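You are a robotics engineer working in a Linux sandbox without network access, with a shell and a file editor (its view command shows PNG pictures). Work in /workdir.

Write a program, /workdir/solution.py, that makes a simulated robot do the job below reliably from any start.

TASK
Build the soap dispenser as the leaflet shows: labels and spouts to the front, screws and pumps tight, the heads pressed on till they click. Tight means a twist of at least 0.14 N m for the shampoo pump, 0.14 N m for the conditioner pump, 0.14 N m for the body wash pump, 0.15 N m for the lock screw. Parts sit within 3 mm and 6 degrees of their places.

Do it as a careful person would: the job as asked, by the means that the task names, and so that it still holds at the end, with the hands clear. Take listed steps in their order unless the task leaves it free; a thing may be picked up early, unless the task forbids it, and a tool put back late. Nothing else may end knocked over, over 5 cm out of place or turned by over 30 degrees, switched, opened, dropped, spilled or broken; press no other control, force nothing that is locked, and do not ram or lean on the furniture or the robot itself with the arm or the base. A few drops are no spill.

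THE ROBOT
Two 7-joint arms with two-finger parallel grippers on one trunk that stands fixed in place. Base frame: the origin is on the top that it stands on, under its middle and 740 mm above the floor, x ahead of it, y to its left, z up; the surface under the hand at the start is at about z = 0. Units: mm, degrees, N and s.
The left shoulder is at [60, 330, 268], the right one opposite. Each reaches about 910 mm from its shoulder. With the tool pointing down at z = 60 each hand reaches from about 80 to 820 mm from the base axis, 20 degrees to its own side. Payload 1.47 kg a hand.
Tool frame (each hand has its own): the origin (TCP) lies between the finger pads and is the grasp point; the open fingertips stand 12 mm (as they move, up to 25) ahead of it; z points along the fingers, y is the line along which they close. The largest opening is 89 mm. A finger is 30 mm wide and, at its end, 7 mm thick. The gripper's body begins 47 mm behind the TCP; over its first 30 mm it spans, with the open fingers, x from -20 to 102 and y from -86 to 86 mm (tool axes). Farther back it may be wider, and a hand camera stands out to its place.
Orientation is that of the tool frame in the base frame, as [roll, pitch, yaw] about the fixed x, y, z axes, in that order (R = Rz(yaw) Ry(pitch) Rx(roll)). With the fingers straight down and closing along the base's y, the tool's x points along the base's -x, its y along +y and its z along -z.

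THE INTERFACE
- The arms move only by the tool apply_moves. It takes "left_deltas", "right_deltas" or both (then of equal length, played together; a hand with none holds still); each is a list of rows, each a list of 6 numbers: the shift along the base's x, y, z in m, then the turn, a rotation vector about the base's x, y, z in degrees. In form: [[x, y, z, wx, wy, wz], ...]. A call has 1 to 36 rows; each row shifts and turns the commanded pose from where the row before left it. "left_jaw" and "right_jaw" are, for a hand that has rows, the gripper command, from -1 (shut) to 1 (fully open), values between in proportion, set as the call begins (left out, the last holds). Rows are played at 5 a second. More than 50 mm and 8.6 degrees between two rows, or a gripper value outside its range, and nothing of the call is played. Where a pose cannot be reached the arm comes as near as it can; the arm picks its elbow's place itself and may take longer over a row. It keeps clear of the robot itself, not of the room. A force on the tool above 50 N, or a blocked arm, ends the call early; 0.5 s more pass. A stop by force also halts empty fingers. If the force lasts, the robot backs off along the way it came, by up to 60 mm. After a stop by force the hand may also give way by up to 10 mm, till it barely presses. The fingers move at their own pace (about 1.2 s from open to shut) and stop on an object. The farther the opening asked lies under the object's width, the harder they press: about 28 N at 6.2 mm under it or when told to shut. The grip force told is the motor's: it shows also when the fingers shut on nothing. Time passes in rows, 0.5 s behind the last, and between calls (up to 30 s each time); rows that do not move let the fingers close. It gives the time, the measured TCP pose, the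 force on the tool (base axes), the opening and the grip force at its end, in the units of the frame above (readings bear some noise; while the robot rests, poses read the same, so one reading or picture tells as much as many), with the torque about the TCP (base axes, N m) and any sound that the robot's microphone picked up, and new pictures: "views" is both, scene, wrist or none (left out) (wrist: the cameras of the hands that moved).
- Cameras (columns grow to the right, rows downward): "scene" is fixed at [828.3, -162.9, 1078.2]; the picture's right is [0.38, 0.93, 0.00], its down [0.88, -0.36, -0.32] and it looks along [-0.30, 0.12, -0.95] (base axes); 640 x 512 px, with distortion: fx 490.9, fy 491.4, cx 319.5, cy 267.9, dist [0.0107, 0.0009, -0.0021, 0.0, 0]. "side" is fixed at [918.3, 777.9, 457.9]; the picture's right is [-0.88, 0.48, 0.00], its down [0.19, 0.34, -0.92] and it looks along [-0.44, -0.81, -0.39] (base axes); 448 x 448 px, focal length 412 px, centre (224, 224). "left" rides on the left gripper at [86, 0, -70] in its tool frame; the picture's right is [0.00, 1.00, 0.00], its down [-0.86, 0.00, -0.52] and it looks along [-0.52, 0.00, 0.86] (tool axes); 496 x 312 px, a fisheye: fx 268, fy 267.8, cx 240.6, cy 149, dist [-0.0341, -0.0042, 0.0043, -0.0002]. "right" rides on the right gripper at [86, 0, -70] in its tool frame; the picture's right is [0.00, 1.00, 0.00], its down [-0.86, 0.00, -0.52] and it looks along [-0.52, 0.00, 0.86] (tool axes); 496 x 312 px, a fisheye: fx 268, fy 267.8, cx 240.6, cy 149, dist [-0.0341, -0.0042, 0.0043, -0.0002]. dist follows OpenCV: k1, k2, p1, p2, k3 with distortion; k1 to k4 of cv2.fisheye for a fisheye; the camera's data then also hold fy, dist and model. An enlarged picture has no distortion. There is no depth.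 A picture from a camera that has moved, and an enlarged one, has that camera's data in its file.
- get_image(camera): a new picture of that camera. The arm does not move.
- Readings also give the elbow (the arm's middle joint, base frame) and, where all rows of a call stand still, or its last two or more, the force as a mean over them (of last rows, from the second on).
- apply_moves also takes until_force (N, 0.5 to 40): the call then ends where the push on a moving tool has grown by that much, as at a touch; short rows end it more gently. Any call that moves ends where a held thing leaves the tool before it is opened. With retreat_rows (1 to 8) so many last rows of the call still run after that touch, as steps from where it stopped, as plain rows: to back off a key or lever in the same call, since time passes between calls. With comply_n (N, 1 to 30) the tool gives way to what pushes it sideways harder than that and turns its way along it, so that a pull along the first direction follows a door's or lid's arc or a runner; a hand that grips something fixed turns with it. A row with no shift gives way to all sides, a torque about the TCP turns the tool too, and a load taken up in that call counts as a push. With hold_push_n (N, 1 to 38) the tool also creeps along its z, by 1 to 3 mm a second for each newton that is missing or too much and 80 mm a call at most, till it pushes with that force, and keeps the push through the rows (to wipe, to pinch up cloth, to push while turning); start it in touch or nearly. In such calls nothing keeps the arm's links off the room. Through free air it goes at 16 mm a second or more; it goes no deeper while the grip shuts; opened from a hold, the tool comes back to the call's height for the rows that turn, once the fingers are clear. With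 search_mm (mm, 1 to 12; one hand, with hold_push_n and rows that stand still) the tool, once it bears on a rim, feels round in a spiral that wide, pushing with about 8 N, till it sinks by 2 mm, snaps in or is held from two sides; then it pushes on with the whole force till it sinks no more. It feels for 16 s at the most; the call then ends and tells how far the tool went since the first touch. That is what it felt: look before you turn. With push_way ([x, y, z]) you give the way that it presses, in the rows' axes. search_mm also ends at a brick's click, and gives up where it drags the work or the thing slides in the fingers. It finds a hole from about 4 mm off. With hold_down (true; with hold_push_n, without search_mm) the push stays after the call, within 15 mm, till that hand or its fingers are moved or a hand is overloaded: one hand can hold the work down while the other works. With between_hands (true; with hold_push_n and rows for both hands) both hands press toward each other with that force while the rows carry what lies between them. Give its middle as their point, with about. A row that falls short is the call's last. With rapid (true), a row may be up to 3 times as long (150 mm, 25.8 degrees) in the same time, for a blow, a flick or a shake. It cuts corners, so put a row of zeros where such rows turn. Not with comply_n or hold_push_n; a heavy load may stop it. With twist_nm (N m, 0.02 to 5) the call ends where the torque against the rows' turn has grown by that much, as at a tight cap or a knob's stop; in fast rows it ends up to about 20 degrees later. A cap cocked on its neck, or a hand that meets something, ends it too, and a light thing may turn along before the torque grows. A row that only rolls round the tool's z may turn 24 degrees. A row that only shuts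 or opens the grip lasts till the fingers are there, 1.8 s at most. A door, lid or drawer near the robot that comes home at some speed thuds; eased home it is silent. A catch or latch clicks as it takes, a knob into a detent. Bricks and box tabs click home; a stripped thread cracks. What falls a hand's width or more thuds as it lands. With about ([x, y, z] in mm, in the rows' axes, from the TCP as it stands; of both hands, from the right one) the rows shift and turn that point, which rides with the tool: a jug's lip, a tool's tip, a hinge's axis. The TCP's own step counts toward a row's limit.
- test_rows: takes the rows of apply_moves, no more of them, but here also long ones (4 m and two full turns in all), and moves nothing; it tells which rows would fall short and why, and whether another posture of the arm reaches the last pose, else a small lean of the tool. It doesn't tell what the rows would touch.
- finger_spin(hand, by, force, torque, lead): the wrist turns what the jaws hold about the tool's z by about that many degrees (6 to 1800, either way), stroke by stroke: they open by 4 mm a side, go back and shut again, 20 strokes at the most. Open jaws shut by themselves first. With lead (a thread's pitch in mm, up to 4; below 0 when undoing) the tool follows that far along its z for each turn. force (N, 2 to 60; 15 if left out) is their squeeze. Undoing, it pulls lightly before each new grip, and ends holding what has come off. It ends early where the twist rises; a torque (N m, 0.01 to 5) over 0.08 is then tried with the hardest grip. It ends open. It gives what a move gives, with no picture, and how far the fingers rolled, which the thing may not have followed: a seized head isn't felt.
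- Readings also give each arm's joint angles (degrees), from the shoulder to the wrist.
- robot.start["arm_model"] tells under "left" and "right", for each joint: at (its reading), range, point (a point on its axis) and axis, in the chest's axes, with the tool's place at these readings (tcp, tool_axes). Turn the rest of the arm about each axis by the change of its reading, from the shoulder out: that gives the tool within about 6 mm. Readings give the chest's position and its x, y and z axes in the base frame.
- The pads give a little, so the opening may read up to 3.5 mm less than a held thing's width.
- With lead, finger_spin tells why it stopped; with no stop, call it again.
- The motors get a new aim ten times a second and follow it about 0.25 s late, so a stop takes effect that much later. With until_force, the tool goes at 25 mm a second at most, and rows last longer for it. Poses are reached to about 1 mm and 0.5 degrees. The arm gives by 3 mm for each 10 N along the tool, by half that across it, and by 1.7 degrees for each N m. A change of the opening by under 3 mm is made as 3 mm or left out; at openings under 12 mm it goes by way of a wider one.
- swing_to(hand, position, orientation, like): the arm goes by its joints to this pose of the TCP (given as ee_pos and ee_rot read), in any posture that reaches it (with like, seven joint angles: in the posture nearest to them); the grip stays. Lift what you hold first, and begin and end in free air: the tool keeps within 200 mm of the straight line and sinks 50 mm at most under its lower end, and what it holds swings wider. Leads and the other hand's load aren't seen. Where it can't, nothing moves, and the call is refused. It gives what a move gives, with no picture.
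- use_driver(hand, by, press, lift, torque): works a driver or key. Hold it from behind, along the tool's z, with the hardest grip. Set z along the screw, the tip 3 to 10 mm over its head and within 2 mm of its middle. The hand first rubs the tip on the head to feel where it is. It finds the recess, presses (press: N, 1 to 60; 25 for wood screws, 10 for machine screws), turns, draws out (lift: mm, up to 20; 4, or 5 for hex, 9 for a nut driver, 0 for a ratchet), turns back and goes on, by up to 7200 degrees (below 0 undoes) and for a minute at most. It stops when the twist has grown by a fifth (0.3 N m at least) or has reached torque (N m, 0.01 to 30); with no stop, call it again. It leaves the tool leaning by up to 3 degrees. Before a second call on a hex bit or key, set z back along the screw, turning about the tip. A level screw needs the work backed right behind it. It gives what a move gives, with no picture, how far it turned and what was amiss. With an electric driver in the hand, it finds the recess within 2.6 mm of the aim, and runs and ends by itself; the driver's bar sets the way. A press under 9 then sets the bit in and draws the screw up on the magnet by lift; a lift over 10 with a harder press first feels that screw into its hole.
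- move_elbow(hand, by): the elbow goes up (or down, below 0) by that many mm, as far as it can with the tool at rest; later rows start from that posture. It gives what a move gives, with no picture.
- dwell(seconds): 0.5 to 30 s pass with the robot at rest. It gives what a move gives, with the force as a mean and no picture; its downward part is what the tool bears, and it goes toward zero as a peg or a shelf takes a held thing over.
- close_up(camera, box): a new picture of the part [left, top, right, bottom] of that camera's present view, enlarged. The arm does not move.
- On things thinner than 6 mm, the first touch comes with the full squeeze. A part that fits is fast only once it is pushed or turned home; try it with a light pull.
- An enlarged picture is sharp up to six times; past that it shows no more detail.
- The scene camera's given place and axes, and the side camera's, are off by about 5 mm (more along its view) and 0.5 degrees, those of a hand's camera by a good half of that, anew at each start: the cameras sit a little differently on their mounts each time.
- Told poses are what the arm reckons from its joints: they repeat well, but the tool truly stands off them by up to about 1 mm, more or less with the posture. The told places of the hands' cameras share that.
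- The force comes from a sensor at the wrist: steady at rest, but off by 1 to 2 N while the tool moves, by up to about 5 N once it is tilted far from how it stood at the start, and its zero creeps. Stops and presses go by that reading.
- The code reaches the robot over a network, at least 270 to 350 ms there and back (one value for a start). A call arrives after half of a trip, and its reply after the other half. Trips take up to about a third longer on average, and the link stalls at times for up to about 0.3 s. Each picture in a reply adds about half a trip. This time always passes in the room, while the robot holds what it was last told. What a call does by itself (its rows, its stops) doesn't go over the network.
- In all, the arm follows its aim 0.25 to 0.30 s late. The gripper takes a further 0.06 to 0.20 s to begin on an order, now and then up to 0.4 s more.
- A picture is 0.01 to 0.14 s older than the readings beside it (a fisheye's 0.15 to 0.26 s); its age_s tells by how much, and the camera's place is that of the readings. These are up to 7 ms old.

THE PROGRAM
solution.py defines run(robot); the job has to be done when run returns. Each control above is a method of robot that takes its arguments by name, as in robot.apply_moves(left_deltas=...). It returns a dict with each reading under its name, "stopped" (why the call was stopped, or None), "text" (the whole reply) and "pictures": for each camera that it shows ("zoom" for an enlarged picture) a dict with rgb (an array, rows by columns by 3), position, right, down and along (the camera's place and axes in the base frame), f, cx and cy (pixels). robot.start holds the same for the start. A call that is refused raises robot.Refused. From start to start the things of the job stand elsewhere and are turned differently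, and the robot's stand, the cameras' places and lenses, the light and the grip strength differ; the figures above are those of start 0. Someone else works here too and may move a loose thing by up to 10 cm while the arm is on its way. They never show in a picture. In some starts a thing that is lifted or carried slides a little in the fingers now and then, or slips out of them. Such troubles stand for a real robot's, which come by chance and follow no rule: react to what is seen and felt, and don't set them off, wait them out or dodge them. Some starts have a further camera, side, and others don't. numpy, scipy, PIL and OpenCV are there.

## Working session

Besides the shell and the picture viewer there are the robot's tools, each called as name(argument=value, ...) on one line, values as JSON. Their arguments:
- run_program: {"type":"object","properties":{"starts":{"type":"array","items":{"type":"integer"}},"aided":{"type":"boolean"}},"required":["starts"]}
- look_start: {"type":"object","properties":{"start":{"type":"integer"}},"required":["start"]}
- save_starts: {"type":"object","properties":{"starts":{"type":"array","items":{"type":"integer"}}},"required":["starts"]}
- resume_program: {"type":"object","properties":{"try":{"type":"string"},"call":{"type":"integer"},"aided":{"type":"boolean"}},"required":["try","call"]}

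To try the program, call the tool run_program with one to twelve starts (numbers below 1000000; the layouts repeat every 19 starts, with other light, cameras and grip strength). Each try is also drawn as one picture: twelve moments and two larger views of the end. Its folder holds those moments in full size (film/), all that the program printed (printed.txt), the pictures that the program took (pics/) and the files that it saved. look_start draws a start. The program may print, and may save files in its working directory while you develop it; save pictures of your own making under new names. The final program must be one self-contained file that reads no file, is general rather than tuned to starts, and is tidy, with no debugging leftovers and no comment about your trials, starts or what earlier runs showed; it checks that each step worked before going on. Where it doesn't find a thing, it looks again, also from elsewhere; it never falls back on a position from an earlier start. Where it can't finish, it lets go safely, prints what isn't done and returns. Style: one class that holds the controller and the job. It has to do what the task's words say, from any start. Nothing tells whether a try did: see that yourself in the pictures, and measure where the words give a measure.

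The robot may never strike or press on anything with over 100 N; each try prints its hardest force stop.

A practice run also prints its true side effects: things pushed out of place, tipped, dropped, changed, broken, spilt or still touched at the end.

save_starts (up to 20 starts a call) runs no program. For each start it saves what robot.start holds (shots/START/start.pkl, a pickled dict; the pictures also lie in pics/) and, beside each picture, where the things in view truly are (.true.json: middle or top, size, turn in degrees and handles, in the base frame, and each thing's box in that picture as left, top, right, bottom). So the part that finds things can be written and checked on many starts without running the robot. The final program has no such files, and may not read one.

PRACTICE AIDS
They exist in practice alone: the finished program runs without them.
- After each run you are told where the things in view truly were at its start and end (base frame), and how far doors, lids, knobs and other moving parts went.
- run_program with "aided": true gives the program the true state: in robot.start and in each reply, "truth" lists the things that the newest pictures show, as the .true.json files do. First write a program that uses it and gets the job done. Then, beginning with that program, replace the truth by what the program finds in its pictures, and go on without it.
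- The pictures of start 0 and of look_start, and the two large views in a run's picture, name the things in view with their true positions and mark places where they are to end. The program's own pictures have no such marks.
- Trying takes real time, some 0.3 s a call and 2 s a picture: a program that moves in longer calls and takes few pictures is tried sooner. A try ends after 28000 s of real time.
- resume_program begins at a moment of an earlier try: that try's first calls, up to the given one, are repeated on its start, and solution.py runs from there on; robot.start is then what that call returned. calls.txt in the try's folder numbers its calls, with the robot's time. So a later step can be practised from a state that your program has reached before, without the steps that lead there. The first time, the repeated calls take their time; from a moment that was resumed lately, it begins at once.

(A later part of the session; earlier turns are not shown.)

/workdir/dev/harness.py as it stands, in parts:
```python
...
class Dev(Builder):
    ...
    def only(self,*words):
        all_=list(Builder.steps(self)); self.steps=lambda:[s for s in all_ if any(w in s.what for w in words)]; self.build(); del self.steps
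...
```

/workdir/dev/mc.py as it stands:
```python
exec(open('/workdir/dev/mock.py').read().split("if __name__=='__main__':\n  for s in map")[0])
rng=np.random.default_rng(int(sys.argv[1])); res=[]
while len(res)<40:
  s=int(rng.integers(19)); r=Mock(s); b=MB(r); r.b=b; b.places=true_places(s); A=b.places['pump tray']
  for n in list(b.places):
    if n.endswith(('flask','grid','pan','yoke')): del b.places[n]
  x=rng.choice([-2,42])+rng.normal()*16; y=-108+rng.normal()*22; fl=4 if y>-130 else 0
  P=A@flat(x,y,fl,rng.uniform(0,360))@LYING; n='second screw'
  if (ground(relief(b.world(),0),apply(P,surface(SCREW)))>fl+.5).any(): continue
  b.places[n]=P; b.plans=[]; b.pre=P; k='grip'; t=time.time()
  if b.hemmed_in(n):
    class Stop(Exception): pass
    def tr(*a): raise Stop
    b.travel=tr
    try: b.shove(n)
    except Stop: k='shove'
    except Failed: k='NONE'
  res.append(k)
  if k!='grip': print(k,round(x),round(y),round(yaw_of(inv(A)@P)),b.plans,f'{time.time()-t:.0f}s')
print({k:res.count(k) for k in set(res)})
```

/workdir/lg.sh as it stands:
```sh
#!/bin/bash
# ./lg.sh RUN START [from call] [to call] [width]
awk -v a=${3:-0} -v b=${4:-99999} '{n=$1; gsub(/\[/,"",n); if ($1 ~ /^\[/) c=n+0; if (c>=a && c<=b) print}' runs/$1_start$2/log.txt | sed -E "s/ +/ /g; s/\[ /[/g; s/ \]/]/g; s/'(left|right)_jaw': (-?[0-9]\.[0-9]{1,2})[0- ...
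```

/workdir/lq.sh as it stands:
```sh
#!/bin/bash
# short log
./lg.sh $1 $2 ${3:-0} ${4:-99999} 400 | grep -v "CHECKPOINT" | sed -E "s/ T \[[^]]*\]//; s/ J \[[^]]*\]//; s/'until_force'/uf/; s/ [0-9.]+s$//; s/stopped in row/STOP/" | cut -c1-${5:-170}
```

run_program(starts=[38,39,40,41,42,43,46,47,48,52,53,56], aided=true)

```text
start 38: the program ran to its end; ended at 164 s after 35 calls; force stops 0; side effects: none; picture: runs/013_start38/film.png
truly, at the start (base frame, mm): dispenser stand middle [496.0, 10.0, 58.0], turned 102.0 degrees; shampoo flask middle [408.0, -251.0, 67.0], turned 83.0 degrees; body wash flask middle [397.0, -335.0, 67.0], turned 83.0 degrees; conditioner flask middle [386.0, -419.0, 67.0], turned 83.0 degrees; drip grid middle [553.0, 265.0, 16.0], turned 93.0 degrees; bottle yoke middle [491.0, -347.0, 17.0], turned 83.0 degrees; drip pan middle [566.0, -357.0, 11.0], turned 83.0 degrees; shampoo pump middle [392.0, 298.0, 81.0], turned 93.0 degrees; body wash pump middle [395.0, 242.0, 81.0], turned 93.0 degrees; conditioner pump middle [390.0, 354.0, 81.0], turned 93.0 degrees; shampoo pump head middle [474.0, 366.0, 13.0], turned -175.0 degrees; conditioner pump head middle [488.0, 217.0, 13.0], turned 93.0 degrees; lock screw middle [603.0, 349.0, 16.0], turned 93.0 degrees; body wash pump head middle [486.0, 277.0, 13.0], turned 93.0 degrees; lock screw middle [605.0, 305.0, 16.0], turned 93.0 degrees; pump tray middle [497.0, 302.0, 58.0], turned 93.0 degrees
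truly, at the end (base frame, mm): dispenser stand middle [496.0, 10.0, 58.0], turned 102.0 degrees; shampoo flask middle [408.0, -251.0, 67.0], turned 83.0 degrees; body wash flask middle [397.0, -335.0, 67.0], turned 83.0 degrees; conditioner flask middle [386.0, -419.0, 67.0], turned 83.0 degrees; drip grid middle [553.0, 265.0, 16.0], turned 93.0 degrees; bottle yoke middle [491.0, -347.0, 17.0], turned 83.0 degrees; drip pan middle [566.0, -357.0, 11.0], turned 83.0 degrees; shampoo pump middle [392.0, 298.0, 81.0], turned 93.0 degrees; body wash pump middle [395.0, 242.0, 81.0], turned 93.0 degrees; conditioner pump middle [390.0, 354.0, 81.0], turned 93.0 degrees; shampoo pump head middle [474.0, 366.0, 13.0], turned -175.0 degrees; conditioner pump head middle [488.0, 217.0, 13.0], turned 93.0 degrees; lock screw middle [603.0, 349.0, 16.0], turned 93.0 degrees; body wash pump head middle [486.0, 277.0, 13.0], turned 93.0 degrees; lock screw middle [605.0, 305.0, 16.0], turned 93.0 degrees; guest towel middle [256.0, 535.0, 24.0], its own corners [[373.0, 495.0, 7.0], [357.0, 599.0, 7.0], [149.0, 599.0, 25.0], [131.0, 475.0, 49.0]], 26% lying open
the yoke: there is no way to grip the yoke
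the yoke: there is no way to grip the yoke
Not done: the yoke, the first screw, the second screw, turning in the first screw, turning in the second screw, tightening the first screw, tightening the second screw, putting the key back

start 39: the program ran to its end; ended at 391 s after 104 calls; force stops 0; side effects: none; picture: runs/013_start39/film.png
truly, at the start (base frame, mm): dispenser stand middle [492.0, 5.0, 58.0], turned 111.0 degrees; shampoo flask middle [398.0, -224.0, 67.0], turned 89.0 degrees; body wash flask middle [398.0, -309.0, 67.0], turned 89.0 degrees; conditioner flask middle [397.0, -394.0, 67.0], turned 89.0 degrees; drip grid middle [551.0, 257.0, 16.0], turned 88.0 degrees; bottle yoke middle [493.0, -310.0, 17.0], turned 89.0 degrees; drip pan middle [568.0, -311.0, 11.0], turned 89.0 degrees; shampoo pump middle [394.0, 303.0, 81.0], turned 88.0 degrees; body wash pump middle [392.0, 247.0, 81.0], turned 88.0 degrees; conditioner pump middle [396.0, 359.0, 81.0], turned 88.0 degrees; shampoo pump head middle [488.0, 334.0, 13.0], turned 88.0 degrees; conditioner pump head middle [483.0, 214.0, 13.0], turned 88.0 degrees; lock screw middle [608.0, 337.0, 16.0], turned 88.0 degrees; body wash pump head middle [485.0, 274.0, 13.0], turned 88.0 degrees; lock screw middle [607.0, 293.0, 16.0], turned 88.0 degrees; soap dispenser leaflet middle [205.0, -39.0, 133.0], turned 86.0 degrees
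truly, at the end (base frame, mm): dispenser stand middle [492.0, 5.0, 58.0], turned 111.0 degrees; shampoo flask middle [495.0, -61.0, 73.0], turned 111.0 degrees; body wash flask middle [398.0, -309.0, 67.0], turned 89.0 degrees; conditioner flask middle [397.0, -394.0, 67.0], turned 89.0 degrees; drip grid middle [551.0, 257.0, 16.0], turned 88.0 degrees; bottle yoke middle [493.0, -310.0, 17.0], turned 89.0 degrees; drip pan middle [568.0, -311.0, 11.0], turned 89.0 degrees; shampoo pump middle [494.0, -60.0, 100.0], turned 49.0 degrees; body wash pump middle [392.0, 247.0, 81.0], turned 88.0 degrees; conditioner pump middle [396.0, 359.0, 81.0], turned 88.0 degrees; shampoo pump head middle [488.0, 334.0, 13.0], turned 88.0 degrees; conditioner pump head middle [483.0, 214.0, 13.0], turned 88.0 degrees; lock screw middle [608.0, 337.0, 16.0], turned 88.0 degrees; body wash pump head middle [485.0, 274.0, 13.0], turned 88.0 degrees; lock screw middle [607.0, 293.0, 16.0], turned 88.0 degrees; guest towel middle [256.0, 535.0, 24.0], its own corners [[373.0, 495.0, 7.0], [357.0, 599.0, 7.0], [149.0, 599.0, 25.0], [131.0, 475.0, 49.0]], 26% lying open
the orange pump: the orange pump does not sit in its place
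the orange pump: the orange pump is not to be found
Not done: the orange pump, the orange head

start 40: the program ran to its end; ended at 163 s after 31 calls; force stops 0; side effects: none; picture: runs/013_start40/film.png
truly, at the start (base frame, mm): dispenser stand middle [488.0, -3.0, 58.0], turned 22.0 degrees; shampoo flask middle [399.0, -240.0, 67.0], turned 92.0 degrees; body wash flask middle [403.0, -325.0, 67.0], turned 92.0 degrees; conditioner flask middle [407.0, -410.0, 67.0], turned 92.0 degrees; drip grid middle [537.0, 270.0, 16.0], turned 91.0 degrees; bottle yoke middle [498.0, -321.0, 17.0], turned 92.0 degrees; drip pan middle [573.0, -318.0, 11.0], turned 92.0 degrees; shampoo pump middle [378.0, 306.0, 81.0], turned 91.0 degrees; body wash pump middle [379.0, 250.0, 81.0], turned 91.0 degrees; conditioner pump middle [376.0, 362.0, 81.0], turned 91.0 degrees; shampoo pump head middle [469.0, 343.0, 13.0], turned 91.0 degrees; conditioner pump head middle [472.0, 223.0, 13.0], turned 91.0 degrees; lock screw middle [590.0, 353.0, 16.0], turned 91.0 degrees; body wash pump head middle [471.0, 283.0, 13.0], turned 91.0 degrees; lock screw middle [607.0, 307.0, 8.0], turned -35.0 degrees; pump tray middle [482.0, 309.0, 58.0], turned 91.0 degrees
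truly, at the end (base frame, mm): dispenser stand middle [488.0, -3.0, 58.0], turned 22.0 degrees; shampoo flask middle [399.0, -240.0, 67.0], turned 92.0 degrees; body wash flask middle [403.0, -325.0, 67.0], turned 92.0 degrees; conditioner flask middle [407.0, -410.0, 67.0], turned 92.0 degrees; drip grid middle [537.0, 270.0, 16.0], turned 91.0 degrees; bottle yoke middle [498.0, -321.0, 17.0], turned 92.0 degrees; drip pan middle [573.0, -318.0, 11.0], turned 92.0 degrees; shampoo pump middle [378.0, 306.0, 81.0], turned 91.0 degrees; body wash pump middle [379.0, 250.0, 81.0], turned 91.0 degrees; conditioner pump middle [376.0, 362.0, 81.0], turned 91.0 degrees; shampoo pump head middle [469.0, 343.0, 13.0], turned 91.0 degrees; conditioner pump head middle [472.0, 223.0, 13.0], turned 91.0 degrees; lock screw middle [590.0, 353.0, 16.0], turned 91.0 degrees; body wash pump head middle [471.0, 283.0, 13.0], turned 91.0 degrees; lock screw middle [607.0, 307.0, 8.0], turned -35.0 degrees; guest towel middle [256.0, 535.0, 24.0], its own corners [[373.0, 495.0, 7.0], [357.0, 599.0, 7.0], [149.0, 599.0, 25.0], [131.0, 475.0, 49.0]], 26% lying open
the yoke: there is no way to grip the yoke
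the yoke: there is no way to grip the yoke
Not done: the yoke, the first screw, the second screw, turning in the first screw, turning in the second screw, tightening the first screw, tightening the second screw, putting the key back

start 41: the program ran to its end; ended at 260 s after 61 calls; force stops 0; side effects: none; picture: runs/013_start41/film.png
truly, at the start (base frame, mm): dispenser stand middle [449.0, 70.0, 58.0], turned 9.0 degrees; shampoo flask middle [387.0, -220.0, 67.0], turned 90.0 degrees; body wash flask middle [387.0, -305.0, 67.0], turned 90.0 degrees; conditioner flask middle [387.0, -390.0, 67.0], turned 90.0 degrees; drip grid middle [537.0, 269.0, 16.0], turned 89.0 degrees; bottle yoke middle [482.0, -305.0, 17.0], turned 90.0 degrees; drip pan middle [557.0, -305.0, 11.0], turned 90.0 degrees; shampoo pump middle [379.0, 311.0, 81.0], turned 89.0 degrees; body wash pump middle [378.0, 255.0, 81.0], turned 89.0 degrees; conditioner pump middle [380.0, 367.0, 81.0], turned 89.0 degrees; shampoo pump head middle [472.0, 345.0, 13.0], turned 89.0 degrees; conditioner pump head middle [470.0, 225.0, 13.0], turned 89.0 degrees; lock screw middle [592.0, 350.0, 16.0], turned 89.0 degrees; body wash pump head middle [471.0, 285.0, 13.0], turned 89.0 degrees; lock screw middle [643.0, 336.0, 4.0], turned 127.0 degrees; soap dispenser leaflet middle [210.0, 0.0, 133.0], turned 90.0 degrees
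truly, at the end (base frame, mm): dispenser stand middle [449.0, 70.0, 58.0], turned 9.0 degrees; shampoo flask middle [387.0, -220.0, 67.0], turned 90.0 degrees; body wash flask middle [387.0, -305.0, 67.0], turned 90.0 degrees; conditioner flask middle [387.0, -390.0, 67.0], turned 90.0 degrees; drip grid middle [537.0, 269.0, 16.0], turned 89.0 degrees; bottle yoke middle [482.0, -305.0, 17.0], turned 90.0 degrees; drip pan middle [557.0, -305.0, 11.0], turned 90.0 degrees; shampoo pump middle [379.0, 311.0, 81.0], turned 89.0 degrees; body wash pump middle [378.0, 255.0, 81.0], turned 89.0 degrees; conditioner pump middle [380.0, 367.0, 81.0], turned 89.0 degrees; shampoo pump head middle [472.0, 345.0, 13.0], turned 89.0 degrees; conditioner pump head middle [470.0, 225.0, 13.0], turned 89.0 degrees; lock screw middle [592.0, 350.0, 16.0], turned 89.0 degrees; body wash pump head middle [471.0, 285.0, 13.0], turned 89.0 degrees; lock screw middle [643.0, 336.0, 4.0], turned 127.0 degrees; guest towel middle [256.0, 535.0, 24.0], its own corners [[373.0, 495.0, 7.0], [357.0, 599.0, 7.0], [149.0, 599.0, 25.0], [131.0, 475.0, 49.0]], 26% lying open
finding the parts: the right camera does not show the stand where it was
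the yoke: there is no way to grip the yoke
the yoke: there is no way to grip the yoke
Not done: the yoke, the first screw, the second screw, turning in the first screw, turning in the second screw, tightening the first screw, tightening the second screw, putting the key back

start 42: the program ran to its end; ended at 434 s after 109 calls; force stops 0; side effects: none; picture: runs/013_start42/film.png
truly, at the start (base frame, mm): dispenser stand middle [460.0, 23.0, 58.0], turned 22.0 degrees; shampoo flask middle [386.0, -178.0, 67.0], turned 94.0 degrees; body wash flask middle [392.0, -263.0, 67.0], turned 94.0 degrees; conditioner flask middle [398.0, -348.0, 67.0], turned 94.0 degrees; drip grid middle [533.0, 318.0, 16.0], turned 88.0 degrees; bottle yoke middle [486.0, -256.0, 17.0], turned 94.0 degrees; drip pan middle [561.0, -251.0, 11.0], turned 94.0 degrees; shampoo pump middle [375.0, 363.0, 81.0], turned 88.0 degrees; body wash pump middle [373.0, 307.0, 81.0], turned 88.0 degrees; conditioner pump middle [377.0, 419.0, 81.0], turned 88.0 degrees; shampoo pump head middle [469.0, 395.0, 13.0], turned 88.0 degrees; conditioner pump head middle [465.0, 275.0, 13.0], turned 88.0 degrees; body wash pump head middle [467.0, 335.0, 13.0], turned 88.0 degrees; pump tray middle [480.0, 359.0, 58.0], turned 88.0 degrees; soap dispenser leaflet middle [203.0, 41.0, 133.0], turned 90.0 degrees; hex key middle [591.0, 446.0, 60.0], turned 88.0 degrees
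truly, at the end (base frame, mm): dispenser stand middle [460.0, 23.0, 58.0], turned 22.0 degrees; shampoo flask middle [395.0, 18.0, 73.0], turned 22.0 degrees; body wash flask middle [392.0, -263.0, 67.0], turned 94.0 degrees; conditioner flask middle [398.0, -348.0, 67.0], turned 94.0 degrees; drip grid middle [533.0, 318.0, 16.0], turned 88.0 degrees; bottle yoke middle [486.0, -256.0, 17.0], turned 94.0 degrees; drip pan middle [561.0, -251.0, 11.0], turned 94.0 degrees; shampoo pump middle [395.0, 18.0, 88.0], turned 52.0 degrees; body wash pump middle [373.0, 307.0, 81.0], turned 88.0 degrees; conditioner pump middle [377.0, 419.0, 81.0], turned 88.0 degrees; shampoo pump head middle [402.0, 2.0, 157.0], turned 21.0 degrees; conditioner pump head middle [465.0, 275.0, 13.0], turned 88.0 degrees; lock screw middle [589.0, 398.0, 16.0], turned 88.0 degrees; body wash pump head middle [467.0, 335.0, 13.0], turned 88.0 degrees; lock screw middle [588.0, 354.0, 16.0], turned 88.0 degrees; guest towel middle [256.0, 585.0, 24.0], its own corners [[373.0, 545.0, 7.0], [357.0, 649.0, 7.0], [149.0, 649.0, 25.0], [131.0, 525.0, 49.0]], 26% lying open
the orange head: the orange head is not where it should be
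The dispenser is built.

start 43: the program ran to its end; ended at 639 s after 161 calls; force stops 0; side effects: none; picture: runs/013_start43/film.png
truly, at the start (base frame, mm): dispenser stand middle [478.0, -14.0, 58.0], turned -83.0 degrees; shampoo flask middle [405.0, -233.0, 67.0], turned 83.0 degrees; body wash flask middle [394.0, -318.0, 67.0], turned 83.0 degrees; conditioner flask middle [383.0, -402.0, 67.0], turned 83.0 degrees; drip grid middle [542.0, 254.0, 16.0], turned 86.0 degrees; bottle yoke middle [489.0, -330.0, 17.0], turned 83.0 degrees; drip pan middle [563.0, -340.0, 11.0], turned 83.0 degrees; shampoo pump middle [387.0, 306.0, 81.0], turned 86.0 degrees; body wash pump middle [382.0, 250.0, 81.0], turned 86.0 degrees; conditioner pump middle [391.0, 362.0, 81.0], turned 86.0 degrees; shampoo pump head middle [482.0, 334.0, 13.0], turned 86.0 degrees; conditioner pump head middle [472.0, 214.0, 13.0], turned 86.0 degrees; lock screw middle [602.0, 331.0, 16.0], turned 86.0 degrees; body wash pump head middle [477.0, 274.0, 13.0], turned 86.0 degrees; lock screw middle [599.0, 287.0, 16.0], turned 86.0 degrees; bottle tray middle [474.0, -328.0, 7.0], turned 83.0 degrees
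truly, at the end (base frame, mm): dispenser stand middle [478.0, -14.0, 58.0], turned -83.0 degrees; shampoo flask middle [405.0, -234.0, 67.0], turned 83.0 degrees; body wash flask middle [505.0, -73.0, 73.0], turned -83.0 degrees; conditioner flask middle [383.0, -402.0, 67.0], turned 83.0 degrees; drip grid middle [445.0, -18.0, 26.0], turned 97.0 degrees; bottle yoke middle [489.0, -330.0, 17.0], turned 83.0 degrees; drip pan middle [445.0, -18.0, 17.0], turned 97.0 degrees; shampoo pump middle [387.0, 306.0, 81.0], turned 86.0 degrees; body wash pump middle [505.0, -73.0, 88.0], turned 28.0 degrees; conditioner pump middle [391.0, 362.0, 81.0], turned 86.0 degrees; shampoo pump head middle [482.0, 334.0, 13.0], turned 86.0 degrees; conditioner pump head middle [472.0, 214.0, 13.0], turned 86.0 degrees; lock screw middle [602.0, 331.0, 16.0], turned 86.0 degrees; body wash pump head middle [396.0, -176.0, 11.0], turned -56.0 degrees; lock screw middle [599.0, 287.0, 16.0], turned 86.0 degrees; guest towel middle [256.0, 535.0, 24.0], its own corners [[373.0, 495.0, 7.0], [357.0, 599.0, 7.0], [149.0, 599.0, 25.0], [131.0, 475.0, 49.0]], 26% lying open
the drip grid: the grid slipped out of the fingers
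the blue head: the blue head does not sit in its place
the blue head: there is no way to grip the blue head
Not done: the blue head

start 46: the program ran to its end; ended at 259 s after 68 calls; force stops 0; side effects: none; picture: runs/013_start46/film.png
truly, at the start (base frame, mm): dispenser stand middle [484.0, 55.0, 58.0], turned 145.0 degrees; shampoo flask middle [383.0, -190.0, 67.0], turned 89.0 degrees; body wash flask middle [381.0, -275.0, 67.0], turned 89.0 degrees; conditioner flask middle [379.0, -360.0, 67.0], turned 89.0 degrees; drip grid middle [541.0, 313.0, 16.0], turned 90.0 degrees; bottle yoke middle [476.0, -277.0, 17.0], turned 89.0 degrees; drip pan middle [551.0, -279.0, 11.0], turned 89.0 degrees; shampoo pump middle [382.0, 354.0, 81.0], turned 90.0 degrees; body wash pump middle [382.0, 298.0, 81.0], turned 90.0 degrees; conditioner pump middle [382.0, 410.0, 81.0], turned 90.0 degrees; shampoo pump head middle [475.0, 388.0, 13.0], turned 90.0 degrees; conditioner pump head middle [474.0, 268.0, 13.0], turned 90.0 degrees; lock screw middle [595.0, 395.0, 16.0], turned 90.0 degrees; body wash pump head middle [474.0, 328.0, 13.0], turned 90.0 degrees; lock screw middle [578.0, 351.0, 8.0], turned 45.0 degrees; soap dispenser leaflet middle [210.0, 50.0, 133.0], turned 90.0 degrees
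truly, at the end (base frame, mm): dispenser stand middle [484.0, 55.0, 58.0], turned 145.0 degrees; shampoo flask middle [383.0, -190.0, 67.0], turned 89.0 degrees; body wash flask middle [381.0, -275.0, 67.0], turned 89.0 degrees; conditioner flask middle [379.0, -360.0, 67.0], turned 89.0 degrees; drip grid middle [503.0, 83.0, 26.0], turned 144.0 degrees; bottle yoke middle [476.0, -277.0, 17.0], turned 89.0 degrees; drip pan middle [503.0, 83.0, 17.0], turned -36.0 degrees; shampoo pump middle [382.0, 354.0, 81.0], turned 90.0 degrees; body wash pump middle [382.0, 298.0, 81.0], turned 90.0 degrees; conditioner pump middle [382.0, 410.0, 81.0], turned 90.0 degrees; shampoo pump head middle [475.0, 388.0, 13.0], turned 90.0 degrees; conditioner pump head middle [474.0, 268.0, 13.0], turned 90.0 degrees; lock screw middle [595.0, 395.0, 16.0], turned 90.0 degrees; body wash pump head middle [474.0, 328.0, 13.0], turned 90.0 degrees; lock screw middle [578.0, 351.0, 8.0], turned 44.0 degrees; guest towel middle [256.0, 585.0, 24.0], its own corners [[373.0, 545.0, 7.0], [357.0, 649.0, 7.0], [149.0, 649.0, 25.0], [131.0, 525.0, 49.0]], 26% lying open
the yoke: there is no way to grip the yoke
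the yoke: there is no way to grip the yoke
Not done: the yoke, the first screw, the second screw, turning in the first screw, turning in the second screw, tightening the first screw, tightening the second screw, putting the key back

start 47: the program ran to its end; ended at 477 s after 129 calls; force stops 0; side effects: none; picture: runs/013_start47/film.png
truly, at the start (base frame, mm): dispenser stand middle [561.0, 32.0, 58.0], turned 153.0 degrees; shampoo flask middle [453.0, -185.0, 67.0], turned 92.0 degrees; body wash flask middle [456.0, -269.0, 67.0], turned 92.0 degrees; conditioner flask middle [459.0, -354.0, 67.0], turned 92.0 degrees; drip grid middle [598.0, 315.0, 16.0], turned 93.0 degrees; bottle yoke middle [551.0, -266.0, 17.0], turned 92.0 degrees; drip pan middle [626.0, -264.0, 11.0], turned 92.0 degrees; shampoo pump middle [437.0, 347.0, 81.0], turned 93.0 degrees; body wash pump middle [439.0, 291.0, 81.0], turned 93.0 degrees; conditioner pump middle [434.0, 403.0, 81.0], turned 93.0 degrees; shampoo pump head middle [528.0, 387.0, 13.0], turned 93.0 degrees; conditioner pump head middle [533.0, 267.0, 13.0], turned 93.0 degrees; lock screw middle [648.0, 399.0, 16.0], turned 93.0 degrees; body wash pump head middle [531.0, 320.0, 13.0], turned 151.0 degrees; lock screw middle [650.0, 355.0, 16.0], turned 93.0 degrees; soap dispenser leaflet middle [263.0, 83.0, 133.0], turned 86.0 degrees
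truly, at the end (base frame, mm): dispenser stand middle [561.0, 32.0, 58.0], turned 153.0 degrees; shampoo flask middle [453.0, -185.0, 67.0], turned 92.0 degrees; body wash flask middle [496.0, 42.0, 73.0], turned 153.0 degrees; conditioner flask middle [459.0, -354.0, 67.0], turned 92.0 degrees; drip grid middle [577.0, 63.0, 26.0], turned 153.0 degrees; bottle yoke middle [551.0, -266.0, 17.0], turned 92.0 degrees; drip pan middle [576.0, 62.0, 17.0], turned -27.0 degrees; shampoo pump middle [437.0, 347.0, 81.0], turned 93.0 degrees; body wash pump middle [495.0, 42.0, 100.0], turned 68.0 degrees; conditioner pump middle [434.0, 403.0, 81.0], turned 93.0 degrees; shampoo pump head middle [528.0, 387.0, 13.0], turned 93.0 degrees; conditioner pump head middle [533.0, 267.0, 13.0], turned 93.0 degrees; lock screw middle [648.0, 399.0, 16.0], turned 93.0 degrees; body wash pump head middle [531.0, 320.0, 13.0], turned 151.0 degrees; lock screw middle [650.0, 355.0, 16.0], turned 93.0 degrees; guest towel middle [306.0, 585.0, 24.0], its own corners [[423.0, 545.0, 7.0], [407.0, 649.0, 7.0], [199.0, 649.0, 25.0], [181.0, 525.0, 49.0]], 26% lying open
the blue pump: the blue pump does not go into its place
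the blue pump: the blue pump does not sit in its place
Not done: the blue pump, the blue head

start 48: the program ran to its end; ended at 160 s after 33 calls; force stops 0; side effects: none; picture: runs/013_start48/film.png
truly, at the start (base frame, mm): dispenser stand middle [557.0, -82.0, 58.0], turned -82.0 degrees; shampoo flask middle [449.0, -331.0, 67.0], turned 93.0 degrees; body wash flask middle [452.0, -416.0, 67.0], turned 93.0 degrees; conditioner flask middle [456.0, -501.0, 67.0], turned 93.0 degrees; drip grid middle [578.0, 171.0, 16.0], turned 91.0 degrees; bottle yoke middle [547.0, -411.0, 17.0], turned 93.0 degrees; drip pan middle [622.0, -408.0, 11.0], turned 93.0 degrees; shampoo pump middle [419.0, 209.0, 81.0], turned 91.0 degrees; body wash pump middle [419.0, 153.0, 81.0], turned 91.0 degrees; conditioner pump middle [418.0, 265.0, 81.0], turned 91.0 degrees; shampoo pump head middle [511.0, 245.0, 13.0], turned 91.0 degrees; conditioner pump head middle [512.0, 125.0, 13.0], turned 91.0 degrees; lock screw middle [645.0, 251.0, 16.0], turned -171.0 degrees; body wash pump head middle [511.0, 185.0, 13.0], turned 91.0 degrees; lock screw middle [632.0, 209.0, 16.0], turned 91.0 degrees; soap dispenser leaflet middle [255.0, -68.0, 133.0], turned 91.0 degrees
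truly, at the end (base frame, mm): dispenser stand middle [557.0, -82.0, 58.0], turned -82.0 degrees; shampoo flask middle [449.0, -331.0, 67.0], turned 93.0 degrees; body wash flask middle [452.0, -416.0, 67.0], turned 93.0 degrees; conditioner flask middle [456.0, -501.0, 67.0], turned 93.0 degrees; drip grid middle [578.0, 171.0, 16.0], turned 91.0 degrees; bottle yoke middle [547.0, -411.0, 17.0], turned 93.0 degrees; drip pan middle [622.0, -408.0, 11.0], turned 93.0 degrees; shampoo pump middle [419.0, 209.0, 81.0], turned 91.0 degrees; body wash pump middle [419.0, 153.0, 81.0], turned 91.0 degrees; conditioner pump middle [418.0, 265.0, 81.0], turned 91.0 degrees; shampoo pump head middle [511.0, 245.0, 13.0], turned 91.0 degrees; conditioner pump head middle [512.0, 125.0, 13.0], turned 91.0 degrees; lock screw middle [645.0, 251.0, 16.0], turned -171.0 degrees; body wash pump head middle [511.0, 185.0, 13.0], turned 91.0 degrees; lock screw middle [632.0, 209.0, 16.0], turned 91.0 degrees; guest towel middle [306.0, 435.0, 24.0], its own corners [[423.0, 395.0, 7.0], [407.0, 499.0, 7.0], [199.0, 499.0, 25.0], [181.0, 375.0, 49.0]], 26% lying open
the yoke: there is no way to grip the yoke
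the yoke: there is no way to grip the yoke
Not done: the yoke, the first screw, the second screw, turning in the first screw, turning in the second screw, tightening the first screw, tightening the second screw, putting the key back

start 52: the program ran to its end; ended at 256 s after 71 calls; force stops 0; side effects: none; picture: runs/013_start52/film.png
truly, at the start (base frame, mm): dispenser stand middle [423.0, -34.0, 58.0], turned 29.0 degrees; shampoo flask middle [354.0, -274.0, 67.0], turned 87.0 degrees; body wash flask middle [349.0, -358.0, 67.0], turned 87.0 degrees; conditioner flask middle [345.0, -443.0, 67.0], turned 87.0 degrees; drip grid middle [479.0, 225.0, 16.0], turned 90.0 degrees; bottle yoke middle [444.0, -363.0, 17.0], turned 87.0 degrees; drip pan middle [519.0, -367.0, 11.0], turned 87.0 degrees; shampoo pump middle [320.0, 265.0, 81.0], turned 90.0 degrees; body wash pump middle [320.0, 209.0, 81.0], turned 90.0 degrees; conditioner pump middle [320.0, 321.0, 81.0], turned 90.0 degrees; shampoo pump head middle [413.0, 300.0, 13.0], turned 90.0 degrees; conditioner pump head middle [413.0, 180.0, 13.0], turned 90.0 degrees; lock screw middle [516.0, 294.0, 8.0], turned -139.0 degrees; body wash pump head middle [413.0, 240.0, 13.0], turned 90.0 degrees; lock screw middle [533.0, 263.0, 16.0], turned 90.0 degrees; bottle tray middle [429.0, -363.0, 7.0], turned 87.0 degrees
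truly, at the end (base frame, mm): dispenser stand middle [423.0, -34.0, 58.0], turned 29.0 degrees; shampoo flask middle [354.0, -274.0, 67.0], turned 87.0 degrees; body wash flask middle [349.0, -358.0, 67.0], turned 87.0 degrees; conditioner flask middle [345.0, -443.0, 67.0], turned 87.0 degrees; drip grid middle [440.0, -64.0, 26.0], turned -151.0 degrees; bottle yoke middle [444.0, -363.0, 17.0], turned 87.0 degrees; drip pan middle [440.0, -63.0, 17.0], turned -151.0 degrees; shampoo pump middle [320.0, 265.0, 81.0], turned 90.0 degrees; body wash pump middle [320.0, 209.0, 81.0], turned 90.0 degrees; conditioner pump middle [320.0, 321.0, 81.0], turned 90.0 degrees; shampoo pump head middle [413.0, 300.0, 13.0], turned 90.0 degrees; conditioner pump head middle [413.0, 180.0, 13.0], turned 90.0 degrees; lock screw middle [516.0, 294.0, 8.0], turned -139.0 degrees; body wash pump head middle [413.0, 240.0, 13.0], turned 90.0 degrees; lock screw middle [533.0, 263.0, 16.0], turned 90.0 degrees; guest towel middle [206.0, 485.0, 24.0], its own corners [[323.0, 445.0, 7.0], [307.0, 549.0, 7.0], [99.0, 549.0, 25.0], [81.0, 425.0, 49.0]], 26% lying open
the yoke: there is no way to grip the yoke
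the yoke: there is no way to grip the yoke
Not done: the yoke, the first screw, the second screw, turning in the first screw, turning in the second screw, tightening the first screw, tightening the second screw, putting the key back

start 53: the program ran to its end; ended at 171 s after 33 calls; force stops 0; side effects: none; picture: runs/013_start53/film.png
truly, at the start (base frame, mm): dispenser stand middle [525.0, -105.0, 58.0], turned 145.0 degrees; shampoo flask middle [443.0, -319.0, 67.0], turned 93.0 degrees; body wash flask middle [447.0, -404.0, 67.0], turned 93.0 degrees; conditioner flask middle [452.0, -488.0, 67.0], turned 93.0 degrees; drip grid middle [604.0, 166.0, 16.0], turned 93.0 degrees; bottle yoke middle [542.0, -399.0, 17.0], turned 93.0 degrees; drip pan middle [617.0, -395.0, 11.0], turned 93.0 degrees; shampoo pump middle [443.0, 199.0, 81.0], turned 93.0 degrees; body wash pump middle [446.0, 143.0, 81.0], turned 93.0 degrees; conditioner pump middle [441.0, 255.0, 81.0], turned 93.0 degrees; shampoo pump head middle [534.0, 238.0, 13.0], turned 93.0 degrees; conditioner pump head middle [540.0, 118.0, 13.0], turned 93.0 degrees; lock screw middle [654.0, 251.0, 16.0], turned 93.0 degrees; body wash pump head middle [526.0, 159.0, 13.0], turned -74.0 degrees; lock screw middle [648.0, 185.0, 8.0], turned -67.0 degrees; soap dispenser leaflet middle [265.0, -85.0, 133.0], turned 91.0 degrees
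truly, at the end (base frame, mm): dispenser stand middle [525.0, -105.0, 58.0], turned 145.0 degrees; shampoo flask middle [443.0, -319.0, 67.0], turned 93.0 degrees; body wash flask middle [447.0, -404.0, 67.0], turned 93.0 degrees; conditioner flask middle [452.0, -488.0, 67.0], turned 93.0 degrees; drip grid middle [604.0, 166.0, 16.0], turned 93.0 degrees; bottle yoke middle [542.0, -399.0, 17.0], turned 93.0 degrees; drip pan middle [617.0, -395.0, 11.0], turned 93.0 degrees; shampoo pump middle [443.0, 199.0, 81.0], turned 93.0 degrees; body wash pump middle [446.0, 143.0, 81.0], turned 93.0 degrees; conditioner pump middle [441.0, 255.0, 81.0], turned 93.0 degrees; shampoo pump head middle [534.0, 238.0, 13.0], turned 93.0 degrees; conditioner pump head middle [540.0, 118.0, 13.0], turned 93.0 degrees; lock screw middle [654.0, 251.0, 16.0], turned 93.0 degrees; body wash pump head middle [526.0, 159.0, 13.0], turned -74.0 degrees; lock screw middle [648.0, 185.0, 8.0], turned -67.0 degrees; guest towel middle [306.0, 435.0, 24.0], its own corners [[423.0, 395.0, 7.0], [407.0, 499.0, 7.0], [199.0, 499.0, 25.0], [181.0, 375.0, 49.0]], 26% lying open
the yoke: there is no way to grip the yoke
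the yoke: there is no way to grip the yoke
Not done: the yoke, the first screw, the second screw, turning in the first screw, turning in the second screw, tightening the first screw, tightening the second screw, putting the key back

start 56: the program ran to its end; ended at 166 s after 33 calls; force stops 0; side effects: none; picture: runs/013_start56/film.png
truly, at the start (base frame, mm): dispenser stand middle [558.0, -124.0, 58.0], turned 32.0 degrees; shampoo flask middle [445.0, -330.0, 67.0], turned 90.0 degrees; body wash flask middle [445.0, -415.0, 67.0], turned 90.0 degrees; conditioner flask middle [445.0, -500.0, 67.0], turned 90.0 degrees; drip grid middle [586.0, 171.0, 16.0], turned 93.0 degrees; bottle yoke middle [540.0, -415.0, 17.0], turned 90.0 degrees; drip pan middle [615.0, -415.0, 11.0], turned 90.0 degrees; shampoo pump middle [425.0, 203.0, 81.0], turned 93.0 degrees; body wash pump middle [428.0, 147.0, 81.0], turned 93.0 degrees; conditioner pump middle [423.0, 259.0, 81.0], turned 93.0 degrees; shampoo pump head middle [516.0, 243.0, 13.0], turned 93.0 degrees; conditioner pump head middle [522.0, 123.0, 13.0], turned 93.0 degrees; lock screw middle [636.0, 256.0, 16.0], turned 93.0 degrees; body wash pump head middle [519.0, 183.0, 13.0], turned 93.0 degrees; lock screw middle [656.0, 214.0, 8.0], turned -143.0 degrees; soap dispenser leaflet middle [254.0, -171.0, 133.0], turned 92.0 degrees
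truly, at the end (base frame, mm): dispenser stand middle [558.0, -124.0, 58.0], turned 32.0 degrees; shampoo flask middle [445.0, -330.0, 67.0], turned 90.0 degrees; body wash flask middle [445.0, -415.0, 67.0], turned 90.0 degrees; conditioner flask middle [445.0, -500.0, 67.0], turned 90.0 degrees; drip grid middle [586.0, 171.0, 16.0], turned 93.0 degrees; bottle yoke middle [540.0, -415.0, 17.0], turned 90.0 degrees; drip pan middle [615.0, -415.0, 11.0], turned 90.0 degrees; shampoo pump middle [425.0, 203.0, 81.0], turned 93.0 degrees; body wash pump middle [428.0, 147.0, 81.0], turned 93.0 degrees; conditioner pump middle [423.0, 259.0, 81.0], turned 93.0 degrees; shampoo pump head middle [516.0, 243.0, 13.0], turned 93.0 degrees; conditioner pump head middle [522.0, 123.0, 13.0], turned 93.0 degrees; lock screw middle [636.0, 256.0, 16.0], turned 93.0 degrees; body wash pump head middle [519.0, 183.0, 13.0], turned 93.0 degrees; lock screw middle [656.0, 214.0, 8.0], turned -143.0 degrees; guest towel middle [306.0, 435.0, 24.0], its own corners [[423.0, 395.0, 7.0], [407.0, 499.0, 7.0], [199.0, 499.0, 25.0], [181.0, 375.0, 49.0]], 26% lying open
the yoke: there is no way to grip the yoke
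the yoke: there is no way to grip the yoke
Not done: the yoke, the first screw, the second screw, turning in the first screw, turning in the second screw, tightening the first screw, tightening the second screw, putting the key back
```

```bash
cd /workdir
./lq.sh 013 42 0 200 190 | grep -v "^[0-9]* find" | awk '$1>=48 || $1<3 || /mount/'
```

```text
0 LAYOUT 4
1 l 30 t7 [330.9 540.3 331.1] y38 l0.2 F [-0.1 0. -0.2] gap 88.8 0.1 
2 r 30 t14 [330.4 -538.8 330.2] y-38 l0.2 F [-0.1 0.1 0.1] gap 88.8 0.0 
5 mount scene [-0. -0.08 -1.44 -0.57 0.23 -0.03] stand [457.25 25.07 0. 22.24 0.] [0.87]
13 mount left [2.49 0.3 -2.48 -0.18 -0.03 -0.12] stand [459.5 23.2 0. 21.61 0.] [0.87 0.84 0.88 0.8]
24 mount right [-2.04 1.38 -2.37 0.09 0.05 0.02] stand [459.1 22.95 0. 21.71 0.] [0.86 0.88 0.69 0.77]
48 fit7 orange pump [374.71 362.79 11. 0. 0.] d [0.31 1.6 0. 0. 0. 0.] score 0.83
49 l 2 t194 [374.8 363.2 179.4] y-0 l0.1 F [-0.5 0. 0.] gap 42.8 0.0 
50 l 8 {uf: 6} t197 [375. 362.4 148.8] y-0 l0.1 F [-0.5 0.3 0.2] gap 42.8 0.1 
51 l 4 {uf: 3} t199 [375.3 362.4 145.] y-0 l0.1 F [-0.7 0.1 0.1] gap 42.8 0.1 
52 TRUE shampoo pump [375.0, 362.0, 81.0] 88.0 tilt 0
52 l 3 {jaw -1.0} t201 [375.4 362.3 145.2] y-0 l0.1 F [-0.4 0.1 0.4] gap 32.8 27.8 
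53 TRUE shampoo pump [374.0, 362.0, 101.0] 88.0 tilt 0
53 l 4 t202 [375.1 362.5 165.6] y-0 l0.1 F [-0.3 0.3 0.] gap 32.8 27.6 
54 TRUE shampoo pump [374.0, 363.0, 200.0] 88.0 tilt 0
54 l 9 t205 [374.5 362.7 264.7] y-0 l0.2 F [-0.6 0.1 -0.4] gap 32.8 28.0 
55 TRUE shampoo pump [394.0, 18.0, 242.0] 50.0 tilt 1
55 l 14 t209 [394.4 17.9 306.5] y-38 l0.3 F [-0.2 0.2 -0.1] gap 32.8 28.1 
56 fit8 held orange pump [392.24 18.27 171.31 -37.97 0.55] d [-1.71 -0.24 0.02 -0.05 0.22 0.] score 0.82
56 fit9 stand [459.78 23.27 -0.17 21.62 0.] d [0.34 0.33 -0.96 0. 0. -0.1] score 0.89
57 TRUE shampoo pump [396.0, 19.0, 220.0] 50.0 tilt 0
57 l 3 t215 [396.2 19.1 284.4] y-39 l0.4 F [-0.5 0.2 0.4] gap 32.8 28.0 
58 TRUE shampoo pump [396.0, 19.0, 124.0] 50.0 tilt 0
58 l 21 {uf: 4.0} t220 [396.2 18.6 188.3] y-39 l0.4 F [-0.5 0.3 0.] gap 32.8 28.1 
59 fit10 held orange pump [395.98 19.54 53.6 -38.68 0.4] d [0.62 0.16 0.02 0.06 -0.27 -0.] score 0.79
59 fit11 orange flask [393.98 18.93 9.83 21.62 0.] d [-0.77 0.21 0. 0. 0. 0.] score 0.79
60 TRUE shampoo pump [395.0, 18.0, 124.0] 50.0 tilt 0
60 l 3 t223 [395.2 18.3 188.5] y-38 l0.2 F [-0.5 0.1 -0.1] gap 32.8 27.8 
61 TRUE shampoo flask [395.0, 18.0, 73.0] 22.0 tilt 0
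61 TRUE shampoo pump [395.0, 18.0, 97.0] 50.0 tilt 0
61 l 21 {uf: 4.0} t228 [395.2 17.8 161.3] y-38 l0.1 F [-1. 0.5 2.5] gap 32.8 28.4 
61 short orange pump -0.4
62 TRUE shampoo flask [394.0, 18.0, 73.0] 22.0 tilt 0
62 TRUE shampoo pump [394.0, 18.0, 97.0] 50.0 tilt 0
62 l 3 {jaw -0.03} t230 [394.8 18.2 160.4] y-38 l0.1 F [-0.6 -0.1 0.1] gap 43.3 0.0 
63 l 4 t231 [394.9 17.9 205.5] y-38 l0.1 F [-0.7 0.2 -0.1] gap 43.3 0.1 
64 fit12 orange pump [394.25 17.8 27.68 -38.38 0.] d [0.91 -0.72 0.85 0. 0. 0.] score 0.88
64 seated orange pump True [0.91 -0.72 0.85 0. 0. 0.]
65 l 5 {jaw -0.03} t234 [394.4 19. 206.3] y-43 l0.1 F [-0.6 0.1 0.] gap 43.3 0.1 
66 fit13 stand [459.6 23.25 -0.27 21.64 0.] d [-0.17 0.05 -0.09 0. 0. 0.02] score 0.94
67 fit14 orange pump [393.89 18.17 26.9 -42.94 0.] d [0.55 -0.47 0.17 0. 0. -0.] score 0.87
68 l 2 t239 [393.1 18.5 191.8] y-43 l0.3 F [-0.8 -0.3 0.] gap 43.3 0.2 
69 l 9 {uf: 4.0} t241 [393.8 18.7 161.9] y-43 l0.3 F [-0.5 0. 0.2] gap 42.8 0.1 
70 TRUE shampoo flask [395.0, 19.0, 73.0] 20.0 tilt 0
70 TRUE shampoo pump [395.0, 19.0, 88.0] 81.0 tilt 0
70 l finger_spin {'by': 1800, 'lead': 3.0, 'force': 15, 'torque': 0.24} t307 [394.3 18. 153.6] y167 l0.6 F [-0.7 -0.1 0.] gap 48.7 0.0 {'fingers rolled': 1050.0, 'strokes': 7}
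70 TEXT fingers rolled: 1050.0 / strokes: 7
71 l 3 {jaw -0.03} t309 [394.3 18. 153.5] y167 l0.6 F [-0.6 -0.1 0.] gap 42.8 0.0 
72 l 4 t310 [394.3 18. 199.1] y167 l0.6 F [-0.6 0. 0.] gap 42.8 0.0 
73 l 23 {jaw -0.03} t316 [395. 18. 198.5] y-43 l0.2 F [-0.7 0. 0.1] gap 42.8 0.0 
74 fit15 stand [460.03 23.08 -0.5 21.64 0.] d [0.33 -0.31 -0.23 0. 0. -0.] score 0.84
75 fit16 orange pump [394.57 18.37 18.98 -42.97 0.] d [-0.06 0.45 0.53 0. 0. -0.] score 0.86
76 l 2 t320 [393.8 18.4 184.1] y-43 l0.2 F [-0.6 0. 0.] gap 42.8 0.1 
77 l 9 {uf: 4.0} t323 [393.7 18.9 153.] y-43 l0.2 F [-0.8 0. 0.] gap 42.8 0.2 
78 l finger_spin {'by': 1800, 'lead': 3.0, 'force': 15, 'torque': 0.24} t336 [393.5 18.6 152.7] y-74 l0.4 F [-0.7 0.1 -0.3] gap 49.6 0.1 the twist at the w {'fingers rolled': 21.0, 'strokes'
78 TEXT fingers rolled: 21.0 / strokes: 2 / stopped: the twist at the wrist rose to the torque asked for
79 l 3 {jaw -0.03} t338 [393.5 18.6 152.7] y-74 l0.4 F [-0.6 0. -0.2] gap 42.8 0.0 
80 l 4 t340 [393.4 18.6 197.3] y-74 l0.4 F [-0.6 -0.2 0.1] gap 42.8 0.1 
80 PLAN orange head left w22 take 0.0 lean 0 wound -13 cost 0.2 
81 TRUE shampoo pump head [519.0, 467.0, 13.0] 122.0 tilt 0
81 l 15 {jaw -0.28} t344 [457.4 394.8 70.2] y-4 l0.1 F [-0.4 -0.2 0.1] gap 31.5 0.2 
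82 fit17 orange head [448.8 390.09 4. -0.66 0.] d [-1.02 -4.51 0. 0. 0. 2.76] score 0.31
82 FAILED the orange head the orange head is not where it should be
84 l 5 t348 [457.5 395.1 94.9] y-4 l0.1 F [-0.5 0.2 -0.2] gap 31.5 0.1 
85 l 13 t352 [330.3 539.7 329.8] y38 l0.1 F [-0.5 -0.1 -0.1] gap 31.5 0.0 
88 PLAN orange head left w22 take 0.0 lean 0 wound 15 cost 0.0 
89 l 13 {jaw -0.28} t387 [503.1 455.7 69.5] y31 l0.1 F [-0.7 -0.1 0.] gap 31.5 0.1 
90 fit18 orange head [503.03 456.7 4. 32.12 0.] d [0.53 0.13 0. 0. 0. 1.01] score 0.86
91 l 2 t389 [503.8 457.3 52.6] y32 l0.1 F [-0.6 -0.2 -0.1] gap 31.5 0.1 
92 l 5 {uf: 6} t391 [503.5 457.2 36.1] y32 l0.1 F [-0.8 0.1 0.4] gap 31.5 0.1 
93 l 4 {uf: 3} t393 [503.3 457.2 33.7] y32 l0.1 F [-0.8 0.1 0.3] gap 31.5 0.1 
94 l 3 {jaw -1.0} t395 [503.3 457.2 33.8] y32 l0.1 F [-0.8 0.2 0.2] gap 22.1 27.9 
95 TRUE shampoo pump head [519.0, 467.0, 33.0] 122.0 tilt 0
95 l 4 t397 [503.8 457. 53.5] y32 l0.1 F [-0.8 -0.2 0.2] gap 22.1 28.0 
96 TRUE shampoo pump head [400.0, 1.0, 202.0] 21.0 tilt 0
96 l 19 t402 [393. 17.3 222.4] y-68 l0.2 F [-0.6 0.1 0.] gap 22.1 28.1 
97 fit19 held orange head [392.94 16.87 193.19 -68.53 0.18] d [0.5 -0.14 -0. 0.03 -0.09 -0.32] score 0.86
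97 fit20 stand [459.39 23.22 -0.38 21.59 0.] d [1.14 0.19 -0.38 0. 0. -0.1] score 0.94
98 TRUE shampoo pump head [401.0, 3.0, 179.0] 21.0 tilt 0
98 l 3 t410 [394.2 19.8 199.8] y-68 l0.2 F [-0.7 0. 0.4] gap 22.1 28.5 
99 TRUE shampoo pump head [401.0, 2.0, 169.0] 22.0 tilt 0
99 l 3 {uf: 4.0} t411 [394.2 19.1 189.3] y-68 l0.2 F [-0.6 0.1 0.2] gap 22.1 28.4 
100 fit21 held orange head [394.2 18.58 160.58 -68.33 0.42] d [-0.23 -0.1 0. 0. 0.39 0.17] score 0.87
100 fit22 orange pump [394.63 18.53 18.12 21.59 0.] d [0.64 -0.29 0. 0. 0. -0.] score 0.88
101 l 3 t414 [394.4 19. 189.7] y-68 l0.1 F [-0.7 0. 0.4] gap 22.1 27.6 
102 TRUE shampoo flask [395.0, 18.0, 73.0] 22.0 tilt 0
102 TRUE shampoo pump [395.0, 18.0, 88.0] 52.0 tilt 0
102 TRUE shampoo pump head [402.0, 2.0, 163.0] 22.0 tilt 0
102 l 12 {uf: 4.0} t417 [395.1 19.2 184.1] y-68 l0.3 F [-0.8 0. 0.7] gap 22.1 28.1 STOP 7 ( 
102 head touch 8.0
103 TRUE shampoo flask [396.0, 18.0, 73.0] 22.0 tilt 0
103 TRUE shampoo pump [396.0, 18.0, 88.0] 52.0 tilt 0
103 TRUE shampoo pump head [402.0, 2.0, 157.0] 21.0 tilt 0
103 l 3 {'hold_push_n': 30, 'search_mm': 2.5, 'push_way': [0, 0, -1]} t422 [396.2 18.2 165.8] y-68 l0.4 F [-1.3 0.4 1.9] gap 22.1 28.2 STOP 3 ( {'the left tool went since the first touch': [
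103 TEXT the left tool went since the first touch: [0.2, -0.7, -17.4] / heard: snap / STOP 3 (left hand): it sank and bears again, or is held from two sides; the commanded pose is now the me
103 head pressed -10.3 snap
104 TRUE shampoo flask [395.0, 18.0, 73.0] 22.0 tilt 0
104 TRUE shampoo pump [395.0, 18.0, 88.0] 52.0 tilt 0
104 l 3 {jaw -0.28} t424 [396.2 18.2 165.5] y-68 l0.4 F [-0.6 -0.1 0.5] gap 31.5 0.1 
105 l 4 t426 [395.5 18.2 210.3] y-68 l0.4 F [-0.6 -0.1 0.2] gap 31.5 0.1 
106 fit23 orange head [394.97 18.21 147.83 -68.58 0.] d [0.42 0.2 0.71 0. 0. -0.17] score 0.89
106 seated orange head True [0.42 0.2 0.71 0. 0. -0.17]
107 l 5 t429 [396.5 18.1 235.4] y-68 l0.3 F [-0.4 -0.1 0.4] gap 31.5 0.0 
108 l 17 t433 [330.3 540.4 330.2] y38 l0.1 F [-0.5 0.1 0.2] gap 31.5 0.2 
```

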